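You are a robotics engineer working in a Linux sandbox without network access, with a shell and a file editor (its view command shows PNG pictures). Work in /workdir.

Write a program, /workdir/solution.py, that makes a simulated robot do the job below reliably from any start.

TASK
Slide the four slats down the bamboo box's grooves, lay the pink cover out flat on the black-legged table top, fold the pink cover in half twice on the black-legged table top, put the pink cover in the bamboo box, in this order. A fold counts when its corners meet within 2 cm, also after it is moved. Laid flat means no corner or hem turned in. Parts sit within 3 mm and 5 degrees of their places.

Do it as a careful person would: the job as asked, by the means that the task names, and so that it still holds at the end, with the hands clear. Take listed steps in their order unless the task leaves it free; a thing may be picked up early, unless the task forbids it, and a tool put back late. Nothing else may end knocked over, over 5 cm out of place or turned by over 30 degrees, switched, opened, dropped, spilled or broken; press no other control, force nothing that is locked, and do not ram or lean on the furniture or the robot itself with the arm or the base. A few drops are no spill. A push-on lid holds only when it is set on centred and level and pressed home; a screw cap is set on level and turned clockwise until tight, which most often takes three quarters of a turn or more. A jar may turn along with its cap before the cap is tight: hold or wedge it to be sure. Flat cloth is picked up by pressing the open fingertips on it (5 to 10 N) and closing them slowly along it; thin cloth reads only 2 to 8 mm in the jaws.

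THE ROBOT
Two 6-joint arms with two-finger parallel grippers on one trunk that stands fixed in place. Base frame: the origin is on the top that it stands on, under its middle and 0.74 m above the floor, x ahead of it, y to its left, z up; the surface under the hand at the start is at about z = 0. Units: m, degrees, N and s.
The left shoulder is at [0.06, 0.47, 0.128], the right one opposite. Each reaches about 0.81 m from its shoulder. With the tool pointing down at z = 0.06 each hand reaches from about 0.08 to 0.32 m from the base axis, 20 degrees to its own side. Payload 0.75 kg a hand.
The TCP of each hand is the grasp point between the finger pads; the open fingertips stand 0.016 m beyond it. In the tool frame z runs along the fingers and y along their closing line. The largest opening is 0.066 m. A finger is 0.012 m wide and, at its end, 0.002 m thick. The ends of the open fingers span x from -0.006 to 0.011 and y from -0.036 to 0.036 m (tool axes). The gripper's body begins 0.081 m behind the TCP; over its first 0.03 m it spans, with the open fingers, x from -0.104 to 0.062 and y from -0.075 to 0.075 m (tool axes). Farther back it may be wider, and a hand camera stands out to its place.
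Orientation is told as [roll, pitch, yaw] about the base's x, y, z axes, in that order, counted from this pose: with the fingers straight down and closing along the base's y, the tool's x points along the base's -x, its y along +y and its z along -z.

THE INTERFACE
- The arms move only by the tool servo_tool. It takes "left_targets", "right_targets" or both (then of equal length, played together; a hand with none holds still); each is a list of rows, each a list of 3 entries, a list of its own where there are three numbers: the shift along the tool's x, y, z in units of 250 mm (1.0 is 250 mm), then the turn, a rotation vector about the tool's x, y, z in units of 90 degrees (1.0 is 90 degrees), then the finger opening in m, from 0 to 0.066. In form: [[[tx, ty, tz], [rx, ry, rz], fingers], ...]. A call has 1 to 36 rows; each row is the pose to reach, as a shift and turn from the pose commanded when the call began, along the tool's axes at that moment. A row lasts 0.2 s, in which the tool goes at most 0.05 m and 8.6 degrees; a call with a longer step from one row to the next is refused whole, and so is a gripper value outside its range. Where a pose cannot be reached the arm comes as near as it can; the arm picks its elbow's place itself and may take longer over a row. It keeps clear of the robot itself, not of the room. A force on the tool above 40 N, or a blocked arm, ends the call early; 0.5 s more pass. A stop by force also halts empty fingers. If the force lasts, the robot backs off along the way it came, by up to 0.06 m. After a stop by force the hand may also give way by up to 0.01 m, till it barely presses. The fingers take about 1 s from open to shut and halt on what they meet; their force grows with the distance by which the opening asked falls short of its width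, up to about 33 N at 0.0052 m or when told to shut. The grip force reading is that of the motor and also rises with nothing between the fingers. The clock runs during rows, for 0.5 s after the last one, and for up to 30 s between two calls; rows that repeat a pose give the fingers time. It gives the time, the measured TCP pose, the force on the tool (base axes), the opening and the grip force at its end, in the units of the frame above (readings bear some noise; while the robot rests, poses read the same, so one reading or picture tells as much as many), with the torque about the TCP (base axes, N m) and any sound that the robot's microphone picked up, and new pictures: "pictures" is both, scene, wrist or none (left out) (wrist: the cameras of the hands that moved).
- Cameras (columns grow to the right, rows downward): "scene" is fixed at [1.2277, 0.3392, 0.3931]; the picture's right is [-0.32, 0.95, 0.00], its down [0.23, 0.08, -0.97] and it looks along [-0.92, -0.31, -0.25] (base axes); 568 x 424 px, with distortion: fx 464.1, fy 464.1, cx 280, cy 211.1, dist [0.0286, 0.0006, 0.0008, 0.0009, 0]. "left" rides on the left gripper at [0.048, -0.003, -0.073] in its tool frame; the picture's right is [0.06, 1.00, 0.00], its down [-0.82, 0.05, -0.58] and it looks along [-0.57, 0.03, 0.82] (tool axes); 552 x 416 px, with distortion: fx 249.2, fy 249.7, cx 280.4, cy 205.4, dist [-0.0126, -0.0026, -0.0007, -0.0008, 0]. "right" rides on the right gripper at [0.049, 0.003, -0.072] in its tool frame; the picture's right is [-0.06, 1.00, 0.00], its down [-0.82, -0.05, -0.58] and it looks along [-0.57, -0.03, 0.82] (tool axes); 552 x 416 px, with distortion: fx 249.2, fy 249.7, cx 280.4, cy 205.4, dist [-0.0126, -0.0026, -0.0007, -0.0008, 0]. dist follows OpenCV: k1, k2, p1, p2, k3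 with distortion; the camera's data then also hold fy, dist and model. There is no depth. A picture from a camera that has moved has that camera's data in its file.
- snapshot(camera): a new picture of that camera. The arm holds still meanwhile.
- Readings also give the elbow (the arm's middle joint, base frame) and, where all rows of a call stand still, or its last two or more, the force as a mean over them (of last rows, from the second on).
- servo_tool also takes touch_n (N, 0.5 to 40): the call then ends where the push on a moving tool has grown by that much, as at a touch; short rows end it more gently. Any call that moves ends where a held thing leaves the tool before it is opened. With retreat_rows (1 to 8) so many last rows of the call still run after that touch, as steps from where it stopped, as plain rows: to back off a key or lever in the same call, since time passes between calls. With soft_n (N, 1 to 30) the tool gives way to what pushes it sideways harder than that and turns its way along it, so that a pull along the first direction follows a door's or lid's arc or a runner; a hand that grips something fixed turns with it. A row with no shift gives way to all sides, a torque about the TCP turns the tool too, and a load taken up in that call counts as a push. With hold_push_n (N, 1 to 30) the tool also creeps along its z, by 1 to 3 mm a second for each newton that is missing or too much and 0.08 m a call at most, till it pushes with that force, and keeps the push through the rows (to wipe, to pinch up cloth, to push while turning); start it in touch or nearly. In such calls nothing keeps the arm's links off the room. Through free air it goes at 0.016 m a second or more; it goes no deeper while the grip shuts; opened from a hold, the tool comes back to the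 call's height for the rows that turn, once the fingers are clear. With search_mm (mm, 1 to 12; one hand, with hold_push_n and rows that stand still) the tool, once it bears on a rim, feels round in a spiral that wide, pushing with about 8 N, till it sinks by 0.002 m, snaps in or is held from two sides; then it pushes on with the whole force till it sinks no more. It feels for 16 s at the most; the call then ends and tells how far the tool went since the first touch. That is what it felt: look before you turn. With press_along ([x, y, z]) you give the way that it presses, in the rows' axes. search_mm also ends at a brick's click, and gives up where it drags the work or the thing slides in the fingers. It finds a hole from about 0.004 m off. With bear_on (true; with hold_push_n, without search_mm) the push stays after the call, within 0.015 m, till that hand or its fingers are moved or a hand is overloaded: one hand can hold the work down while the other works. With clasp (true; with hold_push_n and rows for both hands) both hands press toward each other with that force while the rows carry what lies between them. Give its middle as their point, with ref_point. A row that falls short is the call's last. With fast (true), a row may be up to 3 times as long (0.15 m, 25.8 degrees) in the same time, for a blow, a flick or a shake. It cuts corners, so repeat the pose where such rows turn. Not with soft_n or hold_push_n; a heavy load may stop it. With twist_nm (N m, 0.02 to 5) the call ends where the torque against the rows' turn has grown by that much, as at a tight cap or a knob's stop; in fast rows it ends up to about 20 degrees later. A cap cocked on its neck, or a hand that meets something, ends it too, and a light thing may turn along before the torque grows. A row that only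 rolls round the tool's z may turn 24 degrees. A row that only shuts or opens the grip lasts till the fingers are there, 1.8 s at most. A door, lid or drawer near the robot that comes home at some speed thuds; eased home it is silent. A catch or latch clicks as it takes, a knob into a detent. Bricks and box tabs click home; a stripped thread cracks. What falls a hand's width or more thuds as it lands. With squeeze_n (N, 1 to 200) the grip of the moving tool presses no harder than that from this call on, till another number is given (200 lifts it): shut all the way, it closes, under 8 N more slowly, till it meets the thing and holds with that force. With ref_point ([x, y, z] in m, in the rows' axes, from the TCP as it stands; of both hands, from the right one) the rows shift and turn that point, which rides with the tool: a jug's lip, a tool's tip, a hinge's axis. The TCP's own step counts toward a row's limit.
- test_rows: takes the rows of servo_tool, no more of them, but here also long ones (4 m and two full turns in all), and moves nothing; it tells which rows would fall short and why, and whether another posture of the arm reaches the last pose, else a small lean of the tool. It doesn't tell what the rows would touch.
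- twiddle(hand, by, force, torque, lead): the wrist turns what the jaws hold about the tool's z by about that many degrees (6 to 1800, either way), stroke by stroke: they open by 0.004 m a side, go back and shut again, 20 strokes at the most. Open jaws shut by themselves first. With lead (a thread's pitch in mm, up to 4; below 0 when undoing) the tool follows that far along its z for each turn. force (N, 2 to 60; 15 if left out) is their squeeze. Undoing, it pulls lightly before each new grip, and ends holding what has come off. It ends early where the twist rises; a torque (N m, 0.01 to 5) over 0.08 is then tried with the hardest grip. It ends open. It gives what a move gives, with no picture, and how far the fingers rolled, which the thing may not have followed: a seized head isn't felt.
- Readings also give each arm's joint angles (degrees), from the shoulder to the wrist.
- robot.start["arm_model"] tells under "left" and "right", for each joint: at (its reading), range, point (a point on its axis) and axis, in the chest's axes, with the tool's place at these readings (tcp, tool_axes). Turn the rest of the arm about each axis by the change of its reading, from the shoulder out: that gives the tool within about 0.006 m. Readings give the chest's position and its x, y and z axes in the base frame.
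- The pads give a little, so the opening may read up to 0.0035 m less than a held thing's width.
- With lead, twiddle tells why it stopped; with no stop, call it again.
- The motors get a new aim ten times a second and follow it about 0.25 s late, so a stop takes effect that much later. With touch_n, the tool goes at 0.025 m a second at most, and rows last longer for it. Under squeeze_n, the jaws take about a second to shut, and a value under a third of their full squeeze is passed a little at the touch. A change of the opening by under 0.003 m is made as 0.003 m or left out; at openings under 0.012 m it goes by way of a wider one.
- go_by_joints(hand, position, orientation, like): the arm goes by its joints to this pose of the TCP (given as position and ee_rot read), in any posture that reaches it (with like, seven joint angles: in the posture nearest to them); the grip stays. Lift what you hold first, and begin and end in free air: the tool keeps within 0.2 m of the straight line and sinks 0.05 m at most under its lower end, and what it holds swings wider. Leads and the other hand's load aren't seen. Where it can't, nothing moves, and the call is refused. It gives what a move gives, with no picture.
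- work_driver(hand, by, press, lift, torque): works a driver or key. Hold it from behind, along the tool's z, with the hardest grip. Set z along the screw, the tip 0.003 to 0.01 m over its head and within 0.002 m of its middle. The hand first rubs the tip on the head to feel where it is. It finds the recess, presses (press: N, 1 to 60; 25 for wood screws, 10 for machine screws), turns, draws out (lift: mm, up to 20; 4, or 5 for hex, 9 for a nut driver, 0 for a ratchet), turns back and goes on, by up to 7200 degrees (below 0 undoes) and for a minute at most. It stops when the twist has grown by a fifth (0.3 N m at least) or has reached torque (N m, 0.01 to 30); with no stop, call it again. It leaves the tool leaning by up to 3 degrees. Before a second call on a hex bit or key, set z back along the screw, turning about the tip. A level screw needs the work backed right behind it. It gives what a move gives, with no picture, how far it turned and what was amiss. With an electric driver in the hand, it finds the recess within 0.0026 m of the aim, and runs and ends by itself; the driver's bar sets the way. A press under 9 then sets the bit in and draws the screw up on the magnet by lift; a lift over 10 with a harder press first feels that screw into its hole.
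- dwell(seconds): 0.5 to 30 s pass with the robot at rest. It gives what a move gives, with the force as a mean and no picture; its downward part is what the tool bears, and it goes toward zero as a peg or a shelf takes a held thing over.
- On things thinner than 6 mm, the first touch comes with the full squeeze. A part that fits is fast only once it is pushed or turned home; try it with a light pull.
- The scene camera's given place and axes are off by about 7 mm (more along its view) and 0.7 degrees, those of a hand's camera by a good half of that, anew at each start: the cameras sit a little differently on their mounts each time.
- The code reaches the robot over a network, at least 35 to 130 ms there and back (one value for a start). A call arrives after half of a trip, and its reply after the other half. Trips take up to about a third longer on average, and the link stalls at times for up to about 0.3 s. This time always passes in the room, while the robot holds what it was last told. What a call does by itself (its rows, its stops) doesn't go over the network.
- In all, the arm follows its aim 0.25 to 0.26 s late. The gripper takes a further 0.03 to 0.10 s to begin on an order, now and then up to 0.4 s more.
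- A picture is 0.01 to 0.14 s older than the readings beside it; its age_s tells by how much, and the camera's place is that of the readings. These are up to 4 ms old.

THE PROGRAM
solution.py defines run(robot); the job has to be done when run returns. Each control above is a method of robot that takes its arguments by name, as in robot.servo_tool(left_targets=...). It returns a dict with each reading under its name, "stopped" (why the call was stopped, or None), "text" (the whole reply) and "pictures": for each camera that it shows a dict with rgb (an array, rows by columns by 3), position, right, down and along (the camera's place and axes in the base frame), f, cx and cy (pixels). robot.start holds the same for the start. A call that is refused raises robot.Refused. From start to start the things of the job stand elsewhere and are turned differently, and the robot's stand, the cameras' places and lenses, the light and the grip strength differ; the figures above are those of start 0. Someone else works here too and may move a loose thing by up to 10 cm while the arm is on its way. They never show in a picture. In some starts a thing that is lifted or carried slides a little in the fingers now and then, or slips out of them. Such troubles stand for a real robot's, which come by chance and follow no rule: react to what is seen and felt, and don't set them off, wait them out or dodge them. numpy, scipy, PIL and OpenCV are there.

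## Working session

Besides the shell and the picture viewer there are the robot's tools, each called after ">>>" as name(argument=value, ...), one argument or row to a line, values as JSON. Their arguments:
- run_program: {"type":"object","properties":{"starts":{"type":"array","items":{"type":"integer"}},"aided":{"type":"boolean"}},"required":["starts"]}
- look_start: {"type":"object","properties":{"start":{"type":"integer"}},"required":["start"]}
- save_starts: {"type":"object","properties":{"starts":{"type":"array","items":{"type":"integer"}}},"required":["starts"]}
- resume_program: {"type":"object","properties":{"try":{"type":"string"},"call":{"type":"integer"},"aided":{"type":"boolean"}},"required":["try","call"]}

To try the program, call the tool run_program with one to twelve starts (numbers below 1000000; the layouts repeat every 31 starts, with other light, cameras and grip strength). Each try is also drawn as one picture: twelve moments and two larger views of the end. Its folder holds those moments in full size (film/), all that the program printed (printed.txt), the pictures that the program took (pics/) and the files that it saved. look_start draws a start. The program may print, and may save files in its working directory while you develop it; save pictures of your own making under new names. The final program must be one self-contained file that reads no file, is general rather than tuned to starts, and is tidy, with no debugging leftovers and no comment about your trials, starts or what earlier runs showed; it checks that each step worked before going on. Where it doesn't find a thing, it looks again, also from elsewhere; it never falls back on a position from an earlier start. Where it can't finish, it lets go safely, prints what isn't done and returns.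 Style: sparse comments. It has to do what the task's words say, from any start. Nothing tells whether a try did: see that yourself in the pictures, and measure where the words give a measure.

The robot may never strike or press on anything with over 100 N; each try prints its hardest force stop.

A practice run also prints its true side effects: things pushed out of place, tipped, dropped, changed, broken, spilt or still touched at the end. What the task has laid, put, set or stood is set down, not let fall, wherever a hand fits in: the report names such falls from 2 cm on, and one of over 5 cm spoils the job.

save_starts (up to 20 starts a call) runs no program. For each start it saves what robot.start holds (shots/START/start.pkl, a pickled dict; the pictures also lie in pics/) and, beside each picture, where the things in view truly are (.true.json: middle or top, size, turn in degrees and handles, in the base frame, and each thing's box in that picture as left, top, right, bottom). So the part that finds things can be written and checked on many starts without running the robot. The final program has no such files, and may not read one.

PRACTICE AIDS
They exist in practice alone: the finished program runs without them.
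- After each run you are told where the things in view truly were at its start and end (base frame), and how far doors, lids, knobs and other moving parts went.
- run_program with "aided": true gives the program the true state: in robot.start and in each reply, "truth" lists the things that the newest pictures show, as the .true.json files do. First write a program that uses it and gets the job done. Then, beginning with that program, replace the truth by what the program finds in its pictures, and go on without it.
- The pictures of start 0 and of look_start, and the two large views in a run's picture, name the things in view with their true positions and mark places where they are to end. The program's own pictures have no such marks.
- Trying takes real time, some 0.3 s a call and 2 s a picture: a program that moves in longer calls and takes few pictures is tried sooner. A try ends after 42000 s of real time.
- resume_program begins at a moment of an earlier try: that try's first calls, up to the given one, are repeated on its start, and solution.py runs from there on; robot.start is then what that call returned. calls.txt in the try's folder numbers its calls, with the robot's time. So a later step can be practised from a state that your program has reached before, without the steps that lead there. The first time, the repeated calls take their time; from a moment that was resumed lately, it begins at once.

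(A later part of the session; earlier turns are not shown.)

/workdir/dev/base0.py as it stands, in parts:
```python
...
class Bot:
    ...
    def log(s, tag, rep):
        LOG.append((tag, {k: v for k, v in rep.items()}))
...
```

>>> run_program(
  starts=[1,2,3,9],
  aided=true,
)

```text
start 1: the program ran to its end; ended at 36 s after 22 calls; force stops 0; side effects: none; picture: runs/006_start1/film.png
truly, at the start (base frame, m): side slat middle [0.386, 0.354, 0.034], turned -4.0 degrees; side slat middle [0.383, 0.304, 0.034], turned -4.0 degrees; side slat middle [0.379, 0.254, 0.034], turned -4.0 degrees; side slat middle [0.376, 0.204, 0.034], turned -4.0 degrees; pink cover middle [0.355, -0.059, 0.021], its own corners [[0.281, 0.054, 0.04], [0.318, -0.106, 0.003], [0.369, -0.193, 0.003], [0.449, 0.079, 0.01]], 32% lying open; black-legged table top top [0.29, -0.05, 0.0], turned -90.0 degrees; bamboo box top [0.305, -0.4, 0.009], turned 0.0 degrees; bamboo box middle [0.305, -0.4, 0.031], turned -90.0 degrees; yellow t-shirt middle [0.594, -0.5, 0.035], its own corners (two of the hem, then the upper outer ends) [[0.513, -0.495, 0.002], [0.589, -0.477, 0.001], [0.61, -0.598, 0.001], [0.533, -0.427, 0.003]], the middle of its top edge [0.686, -0.552, 0.002], 17% lying open; slat insert middle [0.381, 0.279, 0.012], turned -94.0 degrees
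truly, at the end (base frame, m): side slat middle [0.386, 0.354, 0.034], turned -4.0 degrees; side slat middle [0.383, 0.304, 0.034], turned -4.0 degrees; side slat middle [0.379, 0.254, 0.034], turned -4.0 degrees; side slat middle [0.376, 0.204, 0.034], turned -4.0 degrees; pink cover middle [0.355, -0.059, 0.021], its own corners [[0.281, 0.054, 0.04], [0.318, -0.106, 0.003], [0.369, -0.193, 0.003], [0.449, 0.079, 0.01]], 32% lying open; bamboo box top [0.305, -0.4, 0.009], turned 0.0 degrees; slat insert middle [0.381, 0.279, 0.012], turned -94.0 degrees; bamboo box middle [0.305, -0.4, 0.031], turned -90.0 degrees; yellow t-shirt middle [0.594, -0.5, 0.035], its own corners (two of the hem, then the upper outer ends) [[0.513, -0.495, 0.002], [0.589, -0.477, 0.001], [0.61, -0.598, 0.001], [0.533, -0.427, 0.003]], the middle of its top edge [0.686, -0.552, 0.002], 17% lying open
-1.1] w 0.0659
9 left t 11.5 err [ 0.2317 -1.6827 -4.    ] [0.3265 0.3787 0.199 ] F [2.6, -2.8, 0.5] w 0.0659
9 right t 11.5 err [-0.6 -1.3 -2. ] [-0.5988 -0.2037  0.6989] F [-2.6, -0.8, -1.6] w 0.0659
10 left t 12.5 err [ 0.1317 -1.5827 -4.1   ] [0.3392 0.3673 0.299 ] F [2.4, -2.5, 1.8] w 0.0659
10 right t 12.5 err [-0.2 -1.7 -1.9] [-0.7096 -0.2766  0.1982] F [-0.8, 0.0, -0.4] w 0.0659
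11 left t 13.4 err [ 0.0317 -1.3827 -4.2   ] [ 0.3288  0.3767 -0.501 ] F [2.0, -1.4, 0.5] w 0.0659
11 right t 13.4 err [-0.2 -1.6 -1.9] [-0.6   -0.2   -0.001] F [-0.9, 0.9, -1.0] w 0.0659
12 left t 14.6 err [ 2.1856 -0.1681 -7.5   ] [ 0.8551  0.7407 -0.2056] F [4.4, -4.4, 0.2] w 0.0659
12 right t 14.6 err [ 0.7 -2.9 -4.5] [-1.0998  0.201  -0.0981] F [2.6, 3.2, 0.5] w 0.0659
13 left t 15.8 err [-1.1683  1.6173 -0.1   ] [0.  0.  0.1] F [-4.6, 3.3, -0.8] w 0.0659
13 right t 15.8 err [-1.7 -2.5 -1.5] [-0.3    -0.5    -0.0013] F [-2.4, -3.0, -0.1] w 0.0659
14 left t 17.9 err [-0.0317 -2.6173 -6.3   ] [0.3888 1.2762 0.0966] F [4.3, -2.0, -0.1] w 0.0659
14 right t 17.9 err [-2.3  1.5 -1.5] [ 0.3001  0.0997 -0.1003] F [-0.1, 0.5, -0.7] w 0.0659
15 left t 19.9 err [-1.8  1.4 -3. ] [0.1786 0.5551 0.4013] F [-2.3, 3.3, -3.0] w 0.0659
15 right t 19.9 err [-1.8 -1.  -2.4] [-0.2123 -0.0702 -0.2998] F [-1.7, -1.9, -2.7] w 0.0659
16 left t 21.8 err [ 2.7244 -1.1564 -6.1   ] [0.0767 1.0973 0.    ] F [4.3, -1.2, 1.6] w 0.0659
16 right t 21.8 err [-2.4  1.6  1.9] [-0.1995  0.3003 -0.2005] F [-3.1, -0.3, -0.8] w 0.0659
17 left t 25.6 err [-9.0929 35.2103  1.4   ] [ -1.7977  -2.7868 -15.6186] F [-2.8, 1.9, -0.6] w 0.0659
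17 right t 25.6 err [34.8  0.   1.1] [-0.2002 -0.1998 -0.0997] F [2.5, 1.1, 0.1] w 0.0659
18 left t 29.4 err [-35.8173  38.7667 -17.6   ] [ -0.5181  -1.0111 -15.99  ] F [9.4, -7.1, 3.3] w 0.0659
18 right t 29.4 err [29.9 -2.3  0.4] [-0.373  -0.2467  0.0993] F [-3.0, -3.1, -3.4] w 0.0659
19 left t 31.7 err [-30.1609  63.391  -17.    ] [ -0.7904  -1.7805 -16.0918] F [4.5, -5.6, 1.2] w 0.0659
19 right t 31.7 err [30.6 -2.4 -1.7] [-0.4989 -0.4013  0.3017] F [-2.9, -3.5, -1.6] w 0.0659
20 left t 34.2 err [-28.8564 -35.8244  -2.7   ] [  4.7705 -13.4756  11.4954] F [-8.4, 4.8, -2.6] w 0.0659
20 right t 34.2 err [14.1 23.1  0.7] [ -7.7869  -7.9591 -20.3578] F [-6.2, -2.9, -2.1] w 0.0659
21 left t 36.0 err [ 11.6317 -43.6827 -41.5   ] [  5.9468 -12.387   10.972 ] F [2.7, -3.7, -0.8] w 0.0659
21 right t 36.0 err [ 24.6  37.3 -18. ] [ -8.3563  -6.7357 -19.5401] F [2.7, 3.7, 1.3] w 0.0659

start 2: the program ran to its end; ended at 37 s after 22 calls; force stops 0; side effects: none; picture: runs/006_start2/film.png
truly, at the start (base frame, m): side slat middle [0.296, 0.347, 0.034], turned 19.0 degrees; side slat middle [0.313, 0.3, 0.034], turned 19.0 degrees; side slat middle [0.329, 0.252, 0.034], turned 19.0 degrees; side slat middle [0.345, 0.205, 0.034], turned 19.0 degrees; pink cover middle [0.355, -0.059, 0.021], its own corners [[0.281, 0.054, 0.04], [0.318, -0.106, 0.003], [0.369, -0.193, 0.003], [0.449, 0.079, 0.01]], 32% lying open; black-legged table top top [0.29, -0.05, 0.0], turned -90.0 degrees; bamboo box top [0.305, -0.4, 0.009], turned 0.0 degrees; slat insert middle [0.321, 0.276, 0.012], turned -71.0 degrees; bamboo box middle [0.305, -0.4, 0.031], turned -90.0 degrees; yellow t-shirt middle [0.594, -0.5, 0.035], its own corners (two of the hem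, then the upper outer ends) [[0.513, -0.495, 0.002], [0.589, -0.477, 0.001], [0.61, -0.598, 0.001], [0.533, -0.427, 0.003]], the middle of its top edge [0.686, -0.552, 0.002], 17% lying open
truly, at the end (base frame, m): side slat middle [0.296, 0.347, 0.034], turned 19.0 degrees; side slat middle [0.313, 0.3, 0.034], turned 19.0 degrees; side slat middle [0.329, 0.252, 0.034], turned 19.0 degrees; side slat middle [0.345, 0.205, 0.034], turned 19.0 degrees; pink cover middle [0.355, -0.059, 0.021], its own corners [[0.281, 0.054, 0.04], [0.318, -0.106, 0.003], [0.369, -0.193, 0.003], [0.449, 0.079, 0.01]], 32% lying open; bamboo box top [0.305, -0.4, 0.009], turned 0.0 degrees; slat insert middle [0.321, 0.276, 0.012], turned -71.0 degrees; bamboo box middle [0.305, -0.4, 0.031], turned -90.0 degrees; yellow t-shirt middle [0.594, -0.5, 0.035], its own corners (two of the hem, then the upper outer ends) [[0.513, -0.495, 0.002], [0.589, -0.477, 0.001], [0.61, -0.598, 0.001], [0.533, -0.427, 0.003]], the middle of its top edge [0.686, -0.552, 0.002], 17% lying open
F [-1.5, -0.8, -0.5] w 0.0659
9 left t 11.6 err [ 1.0824 -1.0861 -4.9   ] [0.3743 0.4471 0.1987] F [1.2, -1.7, 0.1] w 0.0659
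9 right t 11.6 err [ 0.6 -2.8 -1.1] [-0.5996 -0.201   0.199 ] F [-1.6, -0.6, -0.5] w 0.0659
10 left t 12.6 err [ 1.1824 -0.8861 -4.9   ] [0.3897 0.4338 0.1987] F [1.5, -1.8, -0.7] w 0.0659
10 right t 12.6 err [ 0.7 -2.6 -0.9] [-0.6096 -0.2799  0.1984] F [-1.4, -0.9, -1.0] w 0.0659
11 left t 13.6 err [ 1.1824 -0.7861 -4.8   ] [ 0.3774  0.4445 -0.6013] F [1.2, -2.0, -0.8] w 0.0659
11 right t 13.6 err [ 1.2 -2.4 -1.1] [-0.6016 -0.2969 -0.6016] F [-1.7, -1.3, -1.1] w 0.0659
12 left t 14.7 err [ 2.5135  0.048  -5.3   ] [0.9418 0.6426 0.0971] F [2.7, -2.9, 0.3] w 0.0659
12 right t 14.7 err [ 2.9 -1.  -2. ] [-0.8     0.0021 -0.3   ] F [2.5, 2.4, 0.7] w 0.0659
13 left t 15.9 err [-2.2176  2.2139  1.5   ] [-0.0619 -0.1272  0.0999] F [-3.3, 3.0, -2.9] w 0.0659
13 right t 15.9 err [-2.1 -3.8  1.2] [-0.3    -0.5    -0.0013] F [-3.2, -1.9, -0.3] w 0.0659
14 left t 18.1 err [ 0.5176 -0.0139 -1.6   ] [ 0.2154  0.603  -0.0017] F [3.2, -1.5, 0.6] w 0.0659
14 right t 18.1 err [-2.1  0.8  0.5] [ 0.1002 -0.1999  0.1002] F [-2.5, 2.0, -1.1] w 0.0659
15 left t 20.2 err [-0.2  3.5  0. ] [-0.2206 -0.2266  0.3997] F [-1.7, 2.3, -2.8] w 0.0659
15 right t 20.2 err [-0.9 -2.1 -0.7] [-0.2143 -0.3523 -0.7003] F [-1.4, -1.0, -2.2] w 0.0659
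16 left t 22.1 err [ 1.9568 -1.1519 -1.5   ] [-0.0946 -0.0326  0.    ] F [2.8, -1.2, 1.4] w 0.0659
16 right t 22.1 err [-2.7 -0.6  1.3] [-0.2     0.1    -0.0002] F [-4.4, -1.6, -0.9] w 0.0659
17 left t 26.1 err [1.2129 1.271  0.3   ] [0.1844 0.2132 0.1974] F [-6.9, 3.6, -3.2] w 0.0659
17 right t 26.1 err [2.5 2.4 1. ] [ 0.0995 -0.6001 -0.1005] F [3.3, 0.5, 0.6] w 0.0659
18 left t 29.9 err [-0.5439  1.7228 -2.7   ] [0.3059 0.3715 0.0642] F [-2.1, 1.8, -0.5] w 0.0659
18 right t 29.9 err [-0.7 -1.9 -0.8] [-0.387  -0.4693 -0.1005] F [-2.6, -2.9, -2.9] w 0.0659
19 left t 31.6 err [29.908  10.0796 -8.4   ] [-5.6355 -0.6647 -6.3388] F [0.3, -0.4, 0.2] w 0.0659
19 right t 31.6 err [ -6.6 -28.1   6.8] [-0.6958 -0.0935 15.2998] F [-2.5, -2.7, -1.1] w 0.0659
20 left t 34.5 err [ 49.3481 -34.7568 -24.4   ] [-0.352  -3.4939  7.704 ] F [-8.6, 1.5, -2.6] w 0.0659
20 right t 34.5 err [-6.5 17.1  5.9] [-6.6924 -8.9402 -5.8081] F [-5.7, -2.6, -1.8] w 0.0659
21 left t 36.5 err [ 69.1824 -39.9861 -38.6   ] [ 0.6864 -2.4243  7.2923] F [5.2, -2.4, 0.3] w 0.0659
21 right t 36.5 err [ 9.5  9.6 -9.5] [-7.4664 -7.9562 -5.7982] F [2.3, 2.6, 0.9] w 0.0659

start 3: the program ran to its end; ended at 37 s after 22 calls; force stops 0; side effects: none; picture: runs/006_start3/film.png
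truly, at the start (base frame, m): side slat middle [0.319, 0.346, 0.034], turned -3.0 degrees; side slat middle [0.317, 0.296, 0.034], turned -3.0 degrees; side slat middle [0.314, 0.246, 0.034], turned -3.0 degrees; side slat middle [0.312, 0.196, 0.034], turned -3.0 degrees; pink cover middle [0.355, -0.059, 0.021], its own corners [[0.281, 0.054, 0.04], [0.318, -0.106, 0.003], [0.369, -0.193, 0.003], [0.449, 0.079, 0.01]], 32% lying open; black-legged table top top [0.29, -0.05, 0.0], turned -90.0 degrees; bamboo box top [0.305, -0.4, 0.009], turned 0.0 degrees; slat insert middle [0.316, 0.271, 0.012], turned -93.0 degrees; bamboo box middle [0.305, -0.4, 0.031], turned -90.0 degrees; yellow t-shirt middle [0.594, -0.5, 0.035], its own corners (two of the hem, then the upper outer ends) [[0.513, -0.495, 0.002], [0.589, -0.477, 0.001], [0.61, -0.598, 0.001], [0.533, -0.427, 0.003]], the middle of its top edge [0.686, -0.552, 0.002], 17% lying open
truly, at the end (base frame, m): side slat middle [0.319, 0.346, 0.034], turned -3.0 degrees; side slat middle [0.317, 0.296, 0.034], turned -3.0 degrees; side slat middle [0.314, 0.246, 0.034], turned -3.0 degrees; side slat middle [0.312, 0.196, 0.034], turned -3.0 degrees; pink cover middle [0.355, -0.059, 0.021], its own corners [[0.281, 0.054, 0.04], [0.318, -0.106, 0.003], [0.369, -0.193, 0.003], [0.449, 0.079, 0.01]], 32% lying open; bamboo box top [0.305, -0.4, 0.009], turned 0.0 degrees; slat insert middle [0.316, 0.271, 0.012], turned -93.0 degrees; bamboo box middle [0.305, -0.4, 0.031], turned -90.0 degrees; yellow t-shirt middle [0.594, -0.5, 0.035], its own corners (two of the hem, then the upper outer ends) [[0.513, -0.495, 0.002], [0.589, -0.477, 0.001], [0.61, -0.598, 0.001], [0.533, -0.427, 0.003]], the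 middle of its top edge [0.686, -0.552, 0.002], 17% lying open; stool leg middle [0.32, 0.18, -0.345], turned 0.0 degrees
-1.1 -3.  -2.6] [-0.9995 -0.0323 -0.3   ] F [-0.7, -0.5, -0.8] w 0.066
9 left t 11.6 err [ 0.8252 -1.0028 -1.    ] [0.1153 0.2945 0.0997] F [0.7, -1.9, 0.1] w 0.066
9 right t 11.6 err [-0.9 -2.5 -2.6] [-0.8997 -0.1024  0.2992] F [0.0, 0.0, 0.3] w 0.066
10 left t 12.6 err [ 0.4252 -0.7028 -2.5   ] [0.1255 0.2903 0.0997] F [1.6, -2.7, 0.8] w 0.066
10 right t 12.6 err [-0.2 -2.1 -2.5] [-0.7061 -0.1773  0.2988] F [-0.1, 0.4, -1.4] w 0.066
11 left t 13.6 err [ 0.0252 -0.3028 -2.4   ] [ 0.1215  0.394  -0.2003] F [-1.6, 0.3, -0.9] w 0.066
11 right t 13.6 err [-0.1 -2.  -2.4] [-0.7013 -0.2969 -0.5018] F [-0.3, -0.6, -0.1] w 0.066
12 left t 14.8 err [ 1.343   0.1571 -6.    ] [0.8401 0.7578 0.0944] F [3.0, -2.9, -0.6] w 0.066
12 right t 14.8 err [ 2.2 -0.7 -1.9] [-0.9    -0.2    -0.0016] F [2.5, 2.7, -0.2] w 0.066
13 left t 15.9 err [-2.1748  0.0972  1.4   ] [-0.4099 -0.1788 -0.0007] F [-3.2, 2.3, 0.0] w 0.066
13 right t 15.9 err [-1.5 -2.5  0.5] [-0.5    -0.6    -0.0026] F [-3.5, -1.7, -1.2] w 0.066
14 left t 18.1 err [-0.2252 -0.8972 -4.2   ] [0.0523 0.9986 0.    ] F [4.4, -1.8, 0.6] w 0.066
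14 right t 18.1 err [-2.6  1.1 -0.6] [ 0.1    -0.1     0.0001] F [-2.0, 0.9, -1.4] w 0.066
15 left t 20.0 err [-1.5  2.5  0.9] [-0.5119 -0.3285  0.2995] F [-2.2, 2.8, -1.1] w 0.066
15 right t 20.0 err [-1.9 -0.2 -3.5] [-0.2112  0.2131 -0.5   ] F [-1.6, -0.3, -3.4] w 0.066
16 left t 22.0 err [ 2.4664 -1.563  -3.7   ] [-0.1593  0.8091  0.1986] F [3.3, -2.1, 0.9] w 0.066
16 right t 22.0 err [-3.2 -0.1  0.8] [-0.2     0.2    -0.0003] F [-4.0, -0.7, -1.3] w 0.066
17 left t 26.0 err [0.1874 2.028  2.1   ] [-0.2128  0.004  -0.0314] F [-6.4, 4.9, -3.1] w 0.066
17 right t 26.0 err [3.8 0.3 0.6] [-0.  -0.6  0. ] F [2.3, 1.5, 0.9] w 0.066
18 left t 29.9 err [0.321 1.091 3.1  ] [ 0.092  -0.0392 -0.1   ] F [-4.0, 6.6, -3.1] w 0.066
18 right t 29.9 err [-1.6 -2.5 -1.1] [-0.5096 -0.2835  0.0987] F [-1.4, -2.0, -2.6] w 0.066
19 left t 32.2 err [  2.784   -2.1426 -15.9   ] [1.5392 0.7217 0.1105] F [2.3, -3.5, -0.6] w 0.066
19 right t 32.2 err [ 0.7 -2.6 -1.2] [-0.7996 -0.2014  0.2014] F [-3.5, -4.6, -3.4] w 0.066
20 left t 35.4 err [-10.663  -20.0664   1.4   ] [ 1.7888 -3.0647  7.0291] F [-6.4, 2.4, -1.9] w 0.066
20 right t 35.4 err [-7.8  8.3 -1.9] [-2.5105 -3.0194 -6.895 ] F [-6.2, -3.4, -2.1] w 0.066
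21 left t 37.4 err [  3.8252 -26.5028 -17.2   ] [ 3.1104 -1.6843  6.6439] F [3.1, -5.3, 0.2] w 0.066
21 right t 37.4 err [ -2.4  13.9 -10.3] [-3.342  -2.3095 -6.767 ] F [2.6, 2.3, 0.6] w 0.066

start 9: the program ran to its end; ended at 38 s after 22 calls; force stops 0; side effects: none; picture: runs/006_start9/film.png
truly, at the start (base frame, m): side slat middle [0.268, 0.339, 0.034], turned 24.0 degrees; side slat middle [0.289, 0.293, 0.034], turned 24.0 degrees; side slat middle [0.309, 0.248, 0.034], turned 24.0 degrees; side slat middle [0.33, 0.202, 0.034], turned 24.0 degrees; pink cover middle [0.355, -0.059, 0.021], its own corners [[0.281, 0.054, 0.04], [0.318, -0.106, 0.003], [0.369, -0.193, 0.003], [0.449, 0.079, 0.01]], 32% lying open; bamboo box top [0.305, -0.4, 0.009], turned 0.0 degrees; bamboo box middle [0.305, -0.4, 0.031], turned -90.0 degrees; slat insert middle [0.299, 0.271, 0.012], turned -66.0 degrees; yellow t-shirt middle [0.594, -0.5, 0.035], its own corners (two of the hem, then the upper outer ends) [[0.513, -0.495, 0.002], [0.589, -0.477, 0.001], [0.61, -0.598, 0.001], [0.533, -0.427, 0.003]], the middle of its top edge [0.686, -0.552, 0.002], 17% lying open
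truly, at the end (base frame, m): side slat middle [0.268, 0.339, 0.034], turned 24.0 degrees; side slat middle [0.289, 0.293, 0.034], turned 24.0 degrees; side slat middle [0.309, 0.248, 0.034], turned 24.0 degrees; side slat middle [0.33, 0.202, 0.034], turned 24.0 degrees; pink cover middle [0.355, -0.059, 0.021], its own corners [[0.281, 0.054, 0.04], [0.318, -0.106, 0.003], [0.369, -0.193, 0.003], [0.449, 0.079, 0.01]], 32% lying open; bamboo box top [0.305, -0.4, 0.009], turned 0.0 degrees; slat insert middle [0.299, 0.271, 0.012], turned -66.0 degrees; bamboo box middle [0.305, -0.4, 0.031], turned -90.0 degrees; yellow t-shirt middle [0.594, -0.5, 0.035], its own corners (two of the hem, then the upper outer ends) [[0.513, -0.495, 0.002], [0.589, -0.477, 0.001], [0.61, -0.598, 0.001], [0.533, -0.427, 0.003]], the middle of its top edge [0.686, -0.552, 0.002], 17% lying open
-3.5 -2.3] [-0.6996 -0.0232 -0.2   ] F [-2.3, -1.6, -0.9] w 0.066
9 left t 12.1 err [ 1.0948 -0.3841 -4.4   ] [0.8114 0.1469 0.6014] F [2.0, -1.5, 0.0] w 0.066
9 right t 12.1 err [-1.5 -2.8 -1.7] [-0.5998 -0.2005  0.099 ] F [-2.0, -1.4, -0.2] w 0.066
10 left t 13.1 err [ 0.7948 -0.5841 -4.4   ] [ 0.742  0.299 -0.1  ] F [2.5, -3.3, 0.1] w 0.066
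10 right t 13.1 err [-1.3 -2.6 -1.5] [-0.5062 -0.1838  0.2991] F [-1.1, -1.2, 0.1] w 0.066
11 left t 14.1 err [ 0.9948 -0.2841 -4.3   ] [ 0.8123  0.142  -0.0986] F [1.1, 0.4, -0.9] w 0.066
11 right t 14.1 err [-0.8 -2.5 -0.6] [-0.5016 -0.2974 -0.6013] F [-2.9, -2.7, -1.7] w 0.066
12 left t 15.3 err [ 2.2075  0.5201 -8.1   ] [ 1.5434  0.4667 -0.0972] F [3.6, -3.1, 0.1] w 0.066
12 right t 15.3 err [ 2.1 -0.3 -3. ] [-1.2001  0.0989  0.101 ] F [2.2, 1.8, 0.1] w 0.066
13 left t 16.5 err [0.9948 1.9159 1.8   ] [ 0.1532 -0.5887  0.0995] F [-2.7, 3.7, -0.1] w 0.066
13 right t 16.5 err [-1.2  0.2 -0.4] [-0.5004 -0.4996 -0.1022] F [-3.1, -2.8, -1.7] w 0.066
14 left t 18.7 err [ 1.7052  1.1841 -2.9   ] [0.406  0.0717 0.1003] F [2.2, -2.3, -0.4] w 0.066
14 right t 18.7 err [-3.   1.3 -2.3] [0.  0.2 0. ] F [-2.6, 0.5, -1.0] w 0.066
15 left t 20.7 err [-0.8  1.8  0.3] [-0.1196 -0.5964  0.4005] F [-2.9, 2.1, -1.6] w 0.066
15 right t 20.7 err [-0.8 -1.6 -6. ] [-0.2823  0.2833 -0.2   ] F [-2.0, -1.0, -2.3] w 0.066
16 left t 22.6 err [ 2.4737 -2.2545 -1.3   ] [ 0.2642 -0.1009  0.1997] F [4.1, -0.8, 0.9] w 0.066
16 right t 22.6 err [-2.6 -1.1  1. ] [-0.1     0.3    -0.0003] F [-4.2, -0.9, -0.2] w 0.066
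17 left t 26.6 err [-0.165   2.3582  2.6   ] [ 0.212  -0.3879 -0.2323] F [-5.2, 2.8, -1.9] w 0.066
17 right t 26.6 err [3.2 0.  0. ] [-0.0987 -0.5003  0.3004] F [2.7, 0.6, 0.5] w 0.066
18 left t 30.4 err [0.4613 0.6127 1.8   ] [ 0.1192 -0.2744  0.0024] F [-8.1, 5.2, -3.7] w 0.066
18 right t 30.4 err [-2.2 -2.2 -0.8] [-0.5232 -0.5062 -0.0012] F [-3.1, -2.6, -2.5] w 0.066
19 left t 32.5 err [17.6158  6.6864 -4.6   ] [-2.8519 -0.9535 -3.4045] F [1.4, -1.3, 0.5] w 0.066
19 right t 32.5 err [ -4.1 -16.6   2.5] [-0.6922 -0.1469  7.7005] F [-3.5, -3.0, -1.5] w 0.066
20 left t 35.6 err [ 29.9455 -14.7737 -12.4   ] [-0.4997 -2.2232  3.435 ] F [-6.2, 1.7, -2.0] w 0.066
20 right t 35.6 err [-6.9 12.5  1.8] [-4.9597 -5.9809 -6.888 ] F [-6.5, -3.2, -2.5] w 0.066
21 left t 37.6 err [ 40.5948 -16.3841 -24.4   ] [ 0.6097 -1.0386  3.3009] F [3.9, -3.3, -0.4] w 0.066
21 right t 37.6 err [ 4.8 11.6 -9.2] [-5.6829 -5.099  -6.4453] F [3.7, 3.6, 0.6] w 0.066
```

```bash
cd /workdir; python3 - <<'E'
import pickle
for s in (1,2,3):
    L=pickle.load(open(f'runs/006_start{s}/log.pkl','rb'))
    for tag,r in L:
        ex=[l for l in r['text'].split('\n') if not l.startswith(('left_','right_','time','chest')) and 'allow a turn' not in l]
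        if ex or tag in('17','19'): print(s,tag,ex,r['left_joint angles'],r['right_joint angles'])
import json
for s in (0,1,2):
    d=pickle.load(open(f'shots/{s}/start.pkl','rb'))
    for h in ('left','right'):
        m=d['arm_model'][h]; print(m['at'],m['point'][3:],m['tcp'])
E
```

```text
1 17 ['left hand out of reach, approached as far as the arm can: row 14 (row 14: joint 5 at its end (1 is at the shoulder); short by 0.003 m and 1.0 degrees)'] [32.5, 51.5, 0.0, 14.3, 17.0, 124.7, 50.8] [24.7, -32.9, 0.0, 142.7, -0.3, 70.1, -65.1]
1 19 [] [54.4, 20.3, 0.0, 70.9, -0.7, 87.0, 124.3] [46.9, 15.6, 0.0, 71.1, -0.6, 93.4, 136.5]
1 20 ['left hand out of reach, approached as far as the arm can: row 10 (row 10: joint 5 at its end (1 is at the shoulder); short by 0.022 m and 8.0 degrees)'] [26.0, 41.1, 0.0, 37.2, 13.8, 125.4, 40.7] [26.1, 32.4, 0.0, 49.7, 21.6, 122.1, 56.4]
2 17 [] [29.1, 34.7, 0.0, 46.3, 20.1, 102.7, 82.1] [31.0, -40.0, 0.0, 146.5, -0.3, 73.0, -58.9]
2 19 ['left hand out of reach, approached as far as the arm can: row 6 (row 6: the arm is stretched; short by 0.006 m and 2.0 degrees)'] [47.1, 51.5, 0.0, 14.5, 3.9, 109.5, 151.2] [48.3, 6.8, 0.0, 81.7, -0.6, 91.9, 122.9]
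2 20 ['right hand out of reach, approached as far as the arm can: row 11 (row 11: joint 5 at its end (1 is at the shoulder); short by 0.011 m and 8.0 degrees)'] [15.2, 37.1, 0.0, 52.3, 27.8, 116.3, 47.9] [29.2, 30.4, 0.0, 52.0, 15.8, 125.4, 43.2]
3 17 [] [38.1, 36.1, 0.0, 43.5, 19.2, 108.1, 69.7] [30.0, -39.9, 0.0, 146.6, -0.3, 72.8, -59.9]
3 19 [] [61.4, 35.5, 0.0, 45.6, -0.1, 100.5, 148.5] [49.9, 11.6, 0.0, 76.8, -0.6, 92.0, 139.6]
3 20 ['left hand out of reach, approached as far as the arm can: row 13 (row 13: joint 5 at its end (1 is at the shoulder); short by 0.022 m and 8.0 degrees)', 'right hand out of reach, approached as far as the arm can: row 13 (row 13: joint 5 at its end (1 is at the shoulder); short by 0.01 m and 8.0 degrees)'] [25.4, 33.5, 0.0, 53.5, 19.6, 125.2, 36.7] [26.0, 30.5, 0.0, 55.4, 21.5, 125.3, 41.3]
[21.71, -2.04, 0.0, 84.28, 0.09, 98.17, 21.67] [[0.1054, 0.4519, 0.302], [0.2895, 0.3786, 0.329], [0.3815, 0.342, 0.3425], [0.3808, 0.3421, 0.2378]] [0.3802, 0.3422, 0.1428]
[-0.15, -3.56, 0.0, 86.78, 0.05, 97.33, -0.22] [[0.1008, -0.4701, 0.3032], [0.2994, -0.4706, 0.3268], [0.3987, -0.4709, 0.3386], [0.3977, -0.4708, 0.2338]] [0.3969, -0.4707, 0.1388]
[36.26, -9.98, 0.0, 80.16, -0.09, 110.35, 36.13] [[0.0654, 0.4661, 0.3058], [0.2171, 0.3548, 0.3736], [0.2929, 0.2992, 0.4075], [0.2923, 0.2998, 0.3028]] [0.2917, 0.3005, 0.2078]
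[0.09, -3.86, 0.0, 99.04, -0.02, 85.44, 0.1] [[0.0992, -0.4699, 0.3034], [0.2984, -0.4696, 0.2853], [0.398, -0.4695, 0.2763], [0.3969, -0.4695, 0.1716]] [0.3959, -0.4695, 0.0766]
[37.3, -6.48, 0.0, 87.99, -0.04, 99.18, 37.2] [[0.0801, 0.4547, 0.3048], [0.2375, 0.3348, 0.3344], [0.3162, 0.2749, 0.3491], [0.3152, 0.2757, 0.2444]] [0.3144, 0.2764, 0.1494]
[-0.19, -3.43, 0.0, 85.35, 0.02, 98.58, -0.19] [[0.1015, -0.4701, 0.3031], [0.2995, -0.4708, 0.3312], [0.3985, -0.4711, 0.3452], [0.3976, -0.4711, 0.2405]] [0.3968, -0.471, 0.1455]
```

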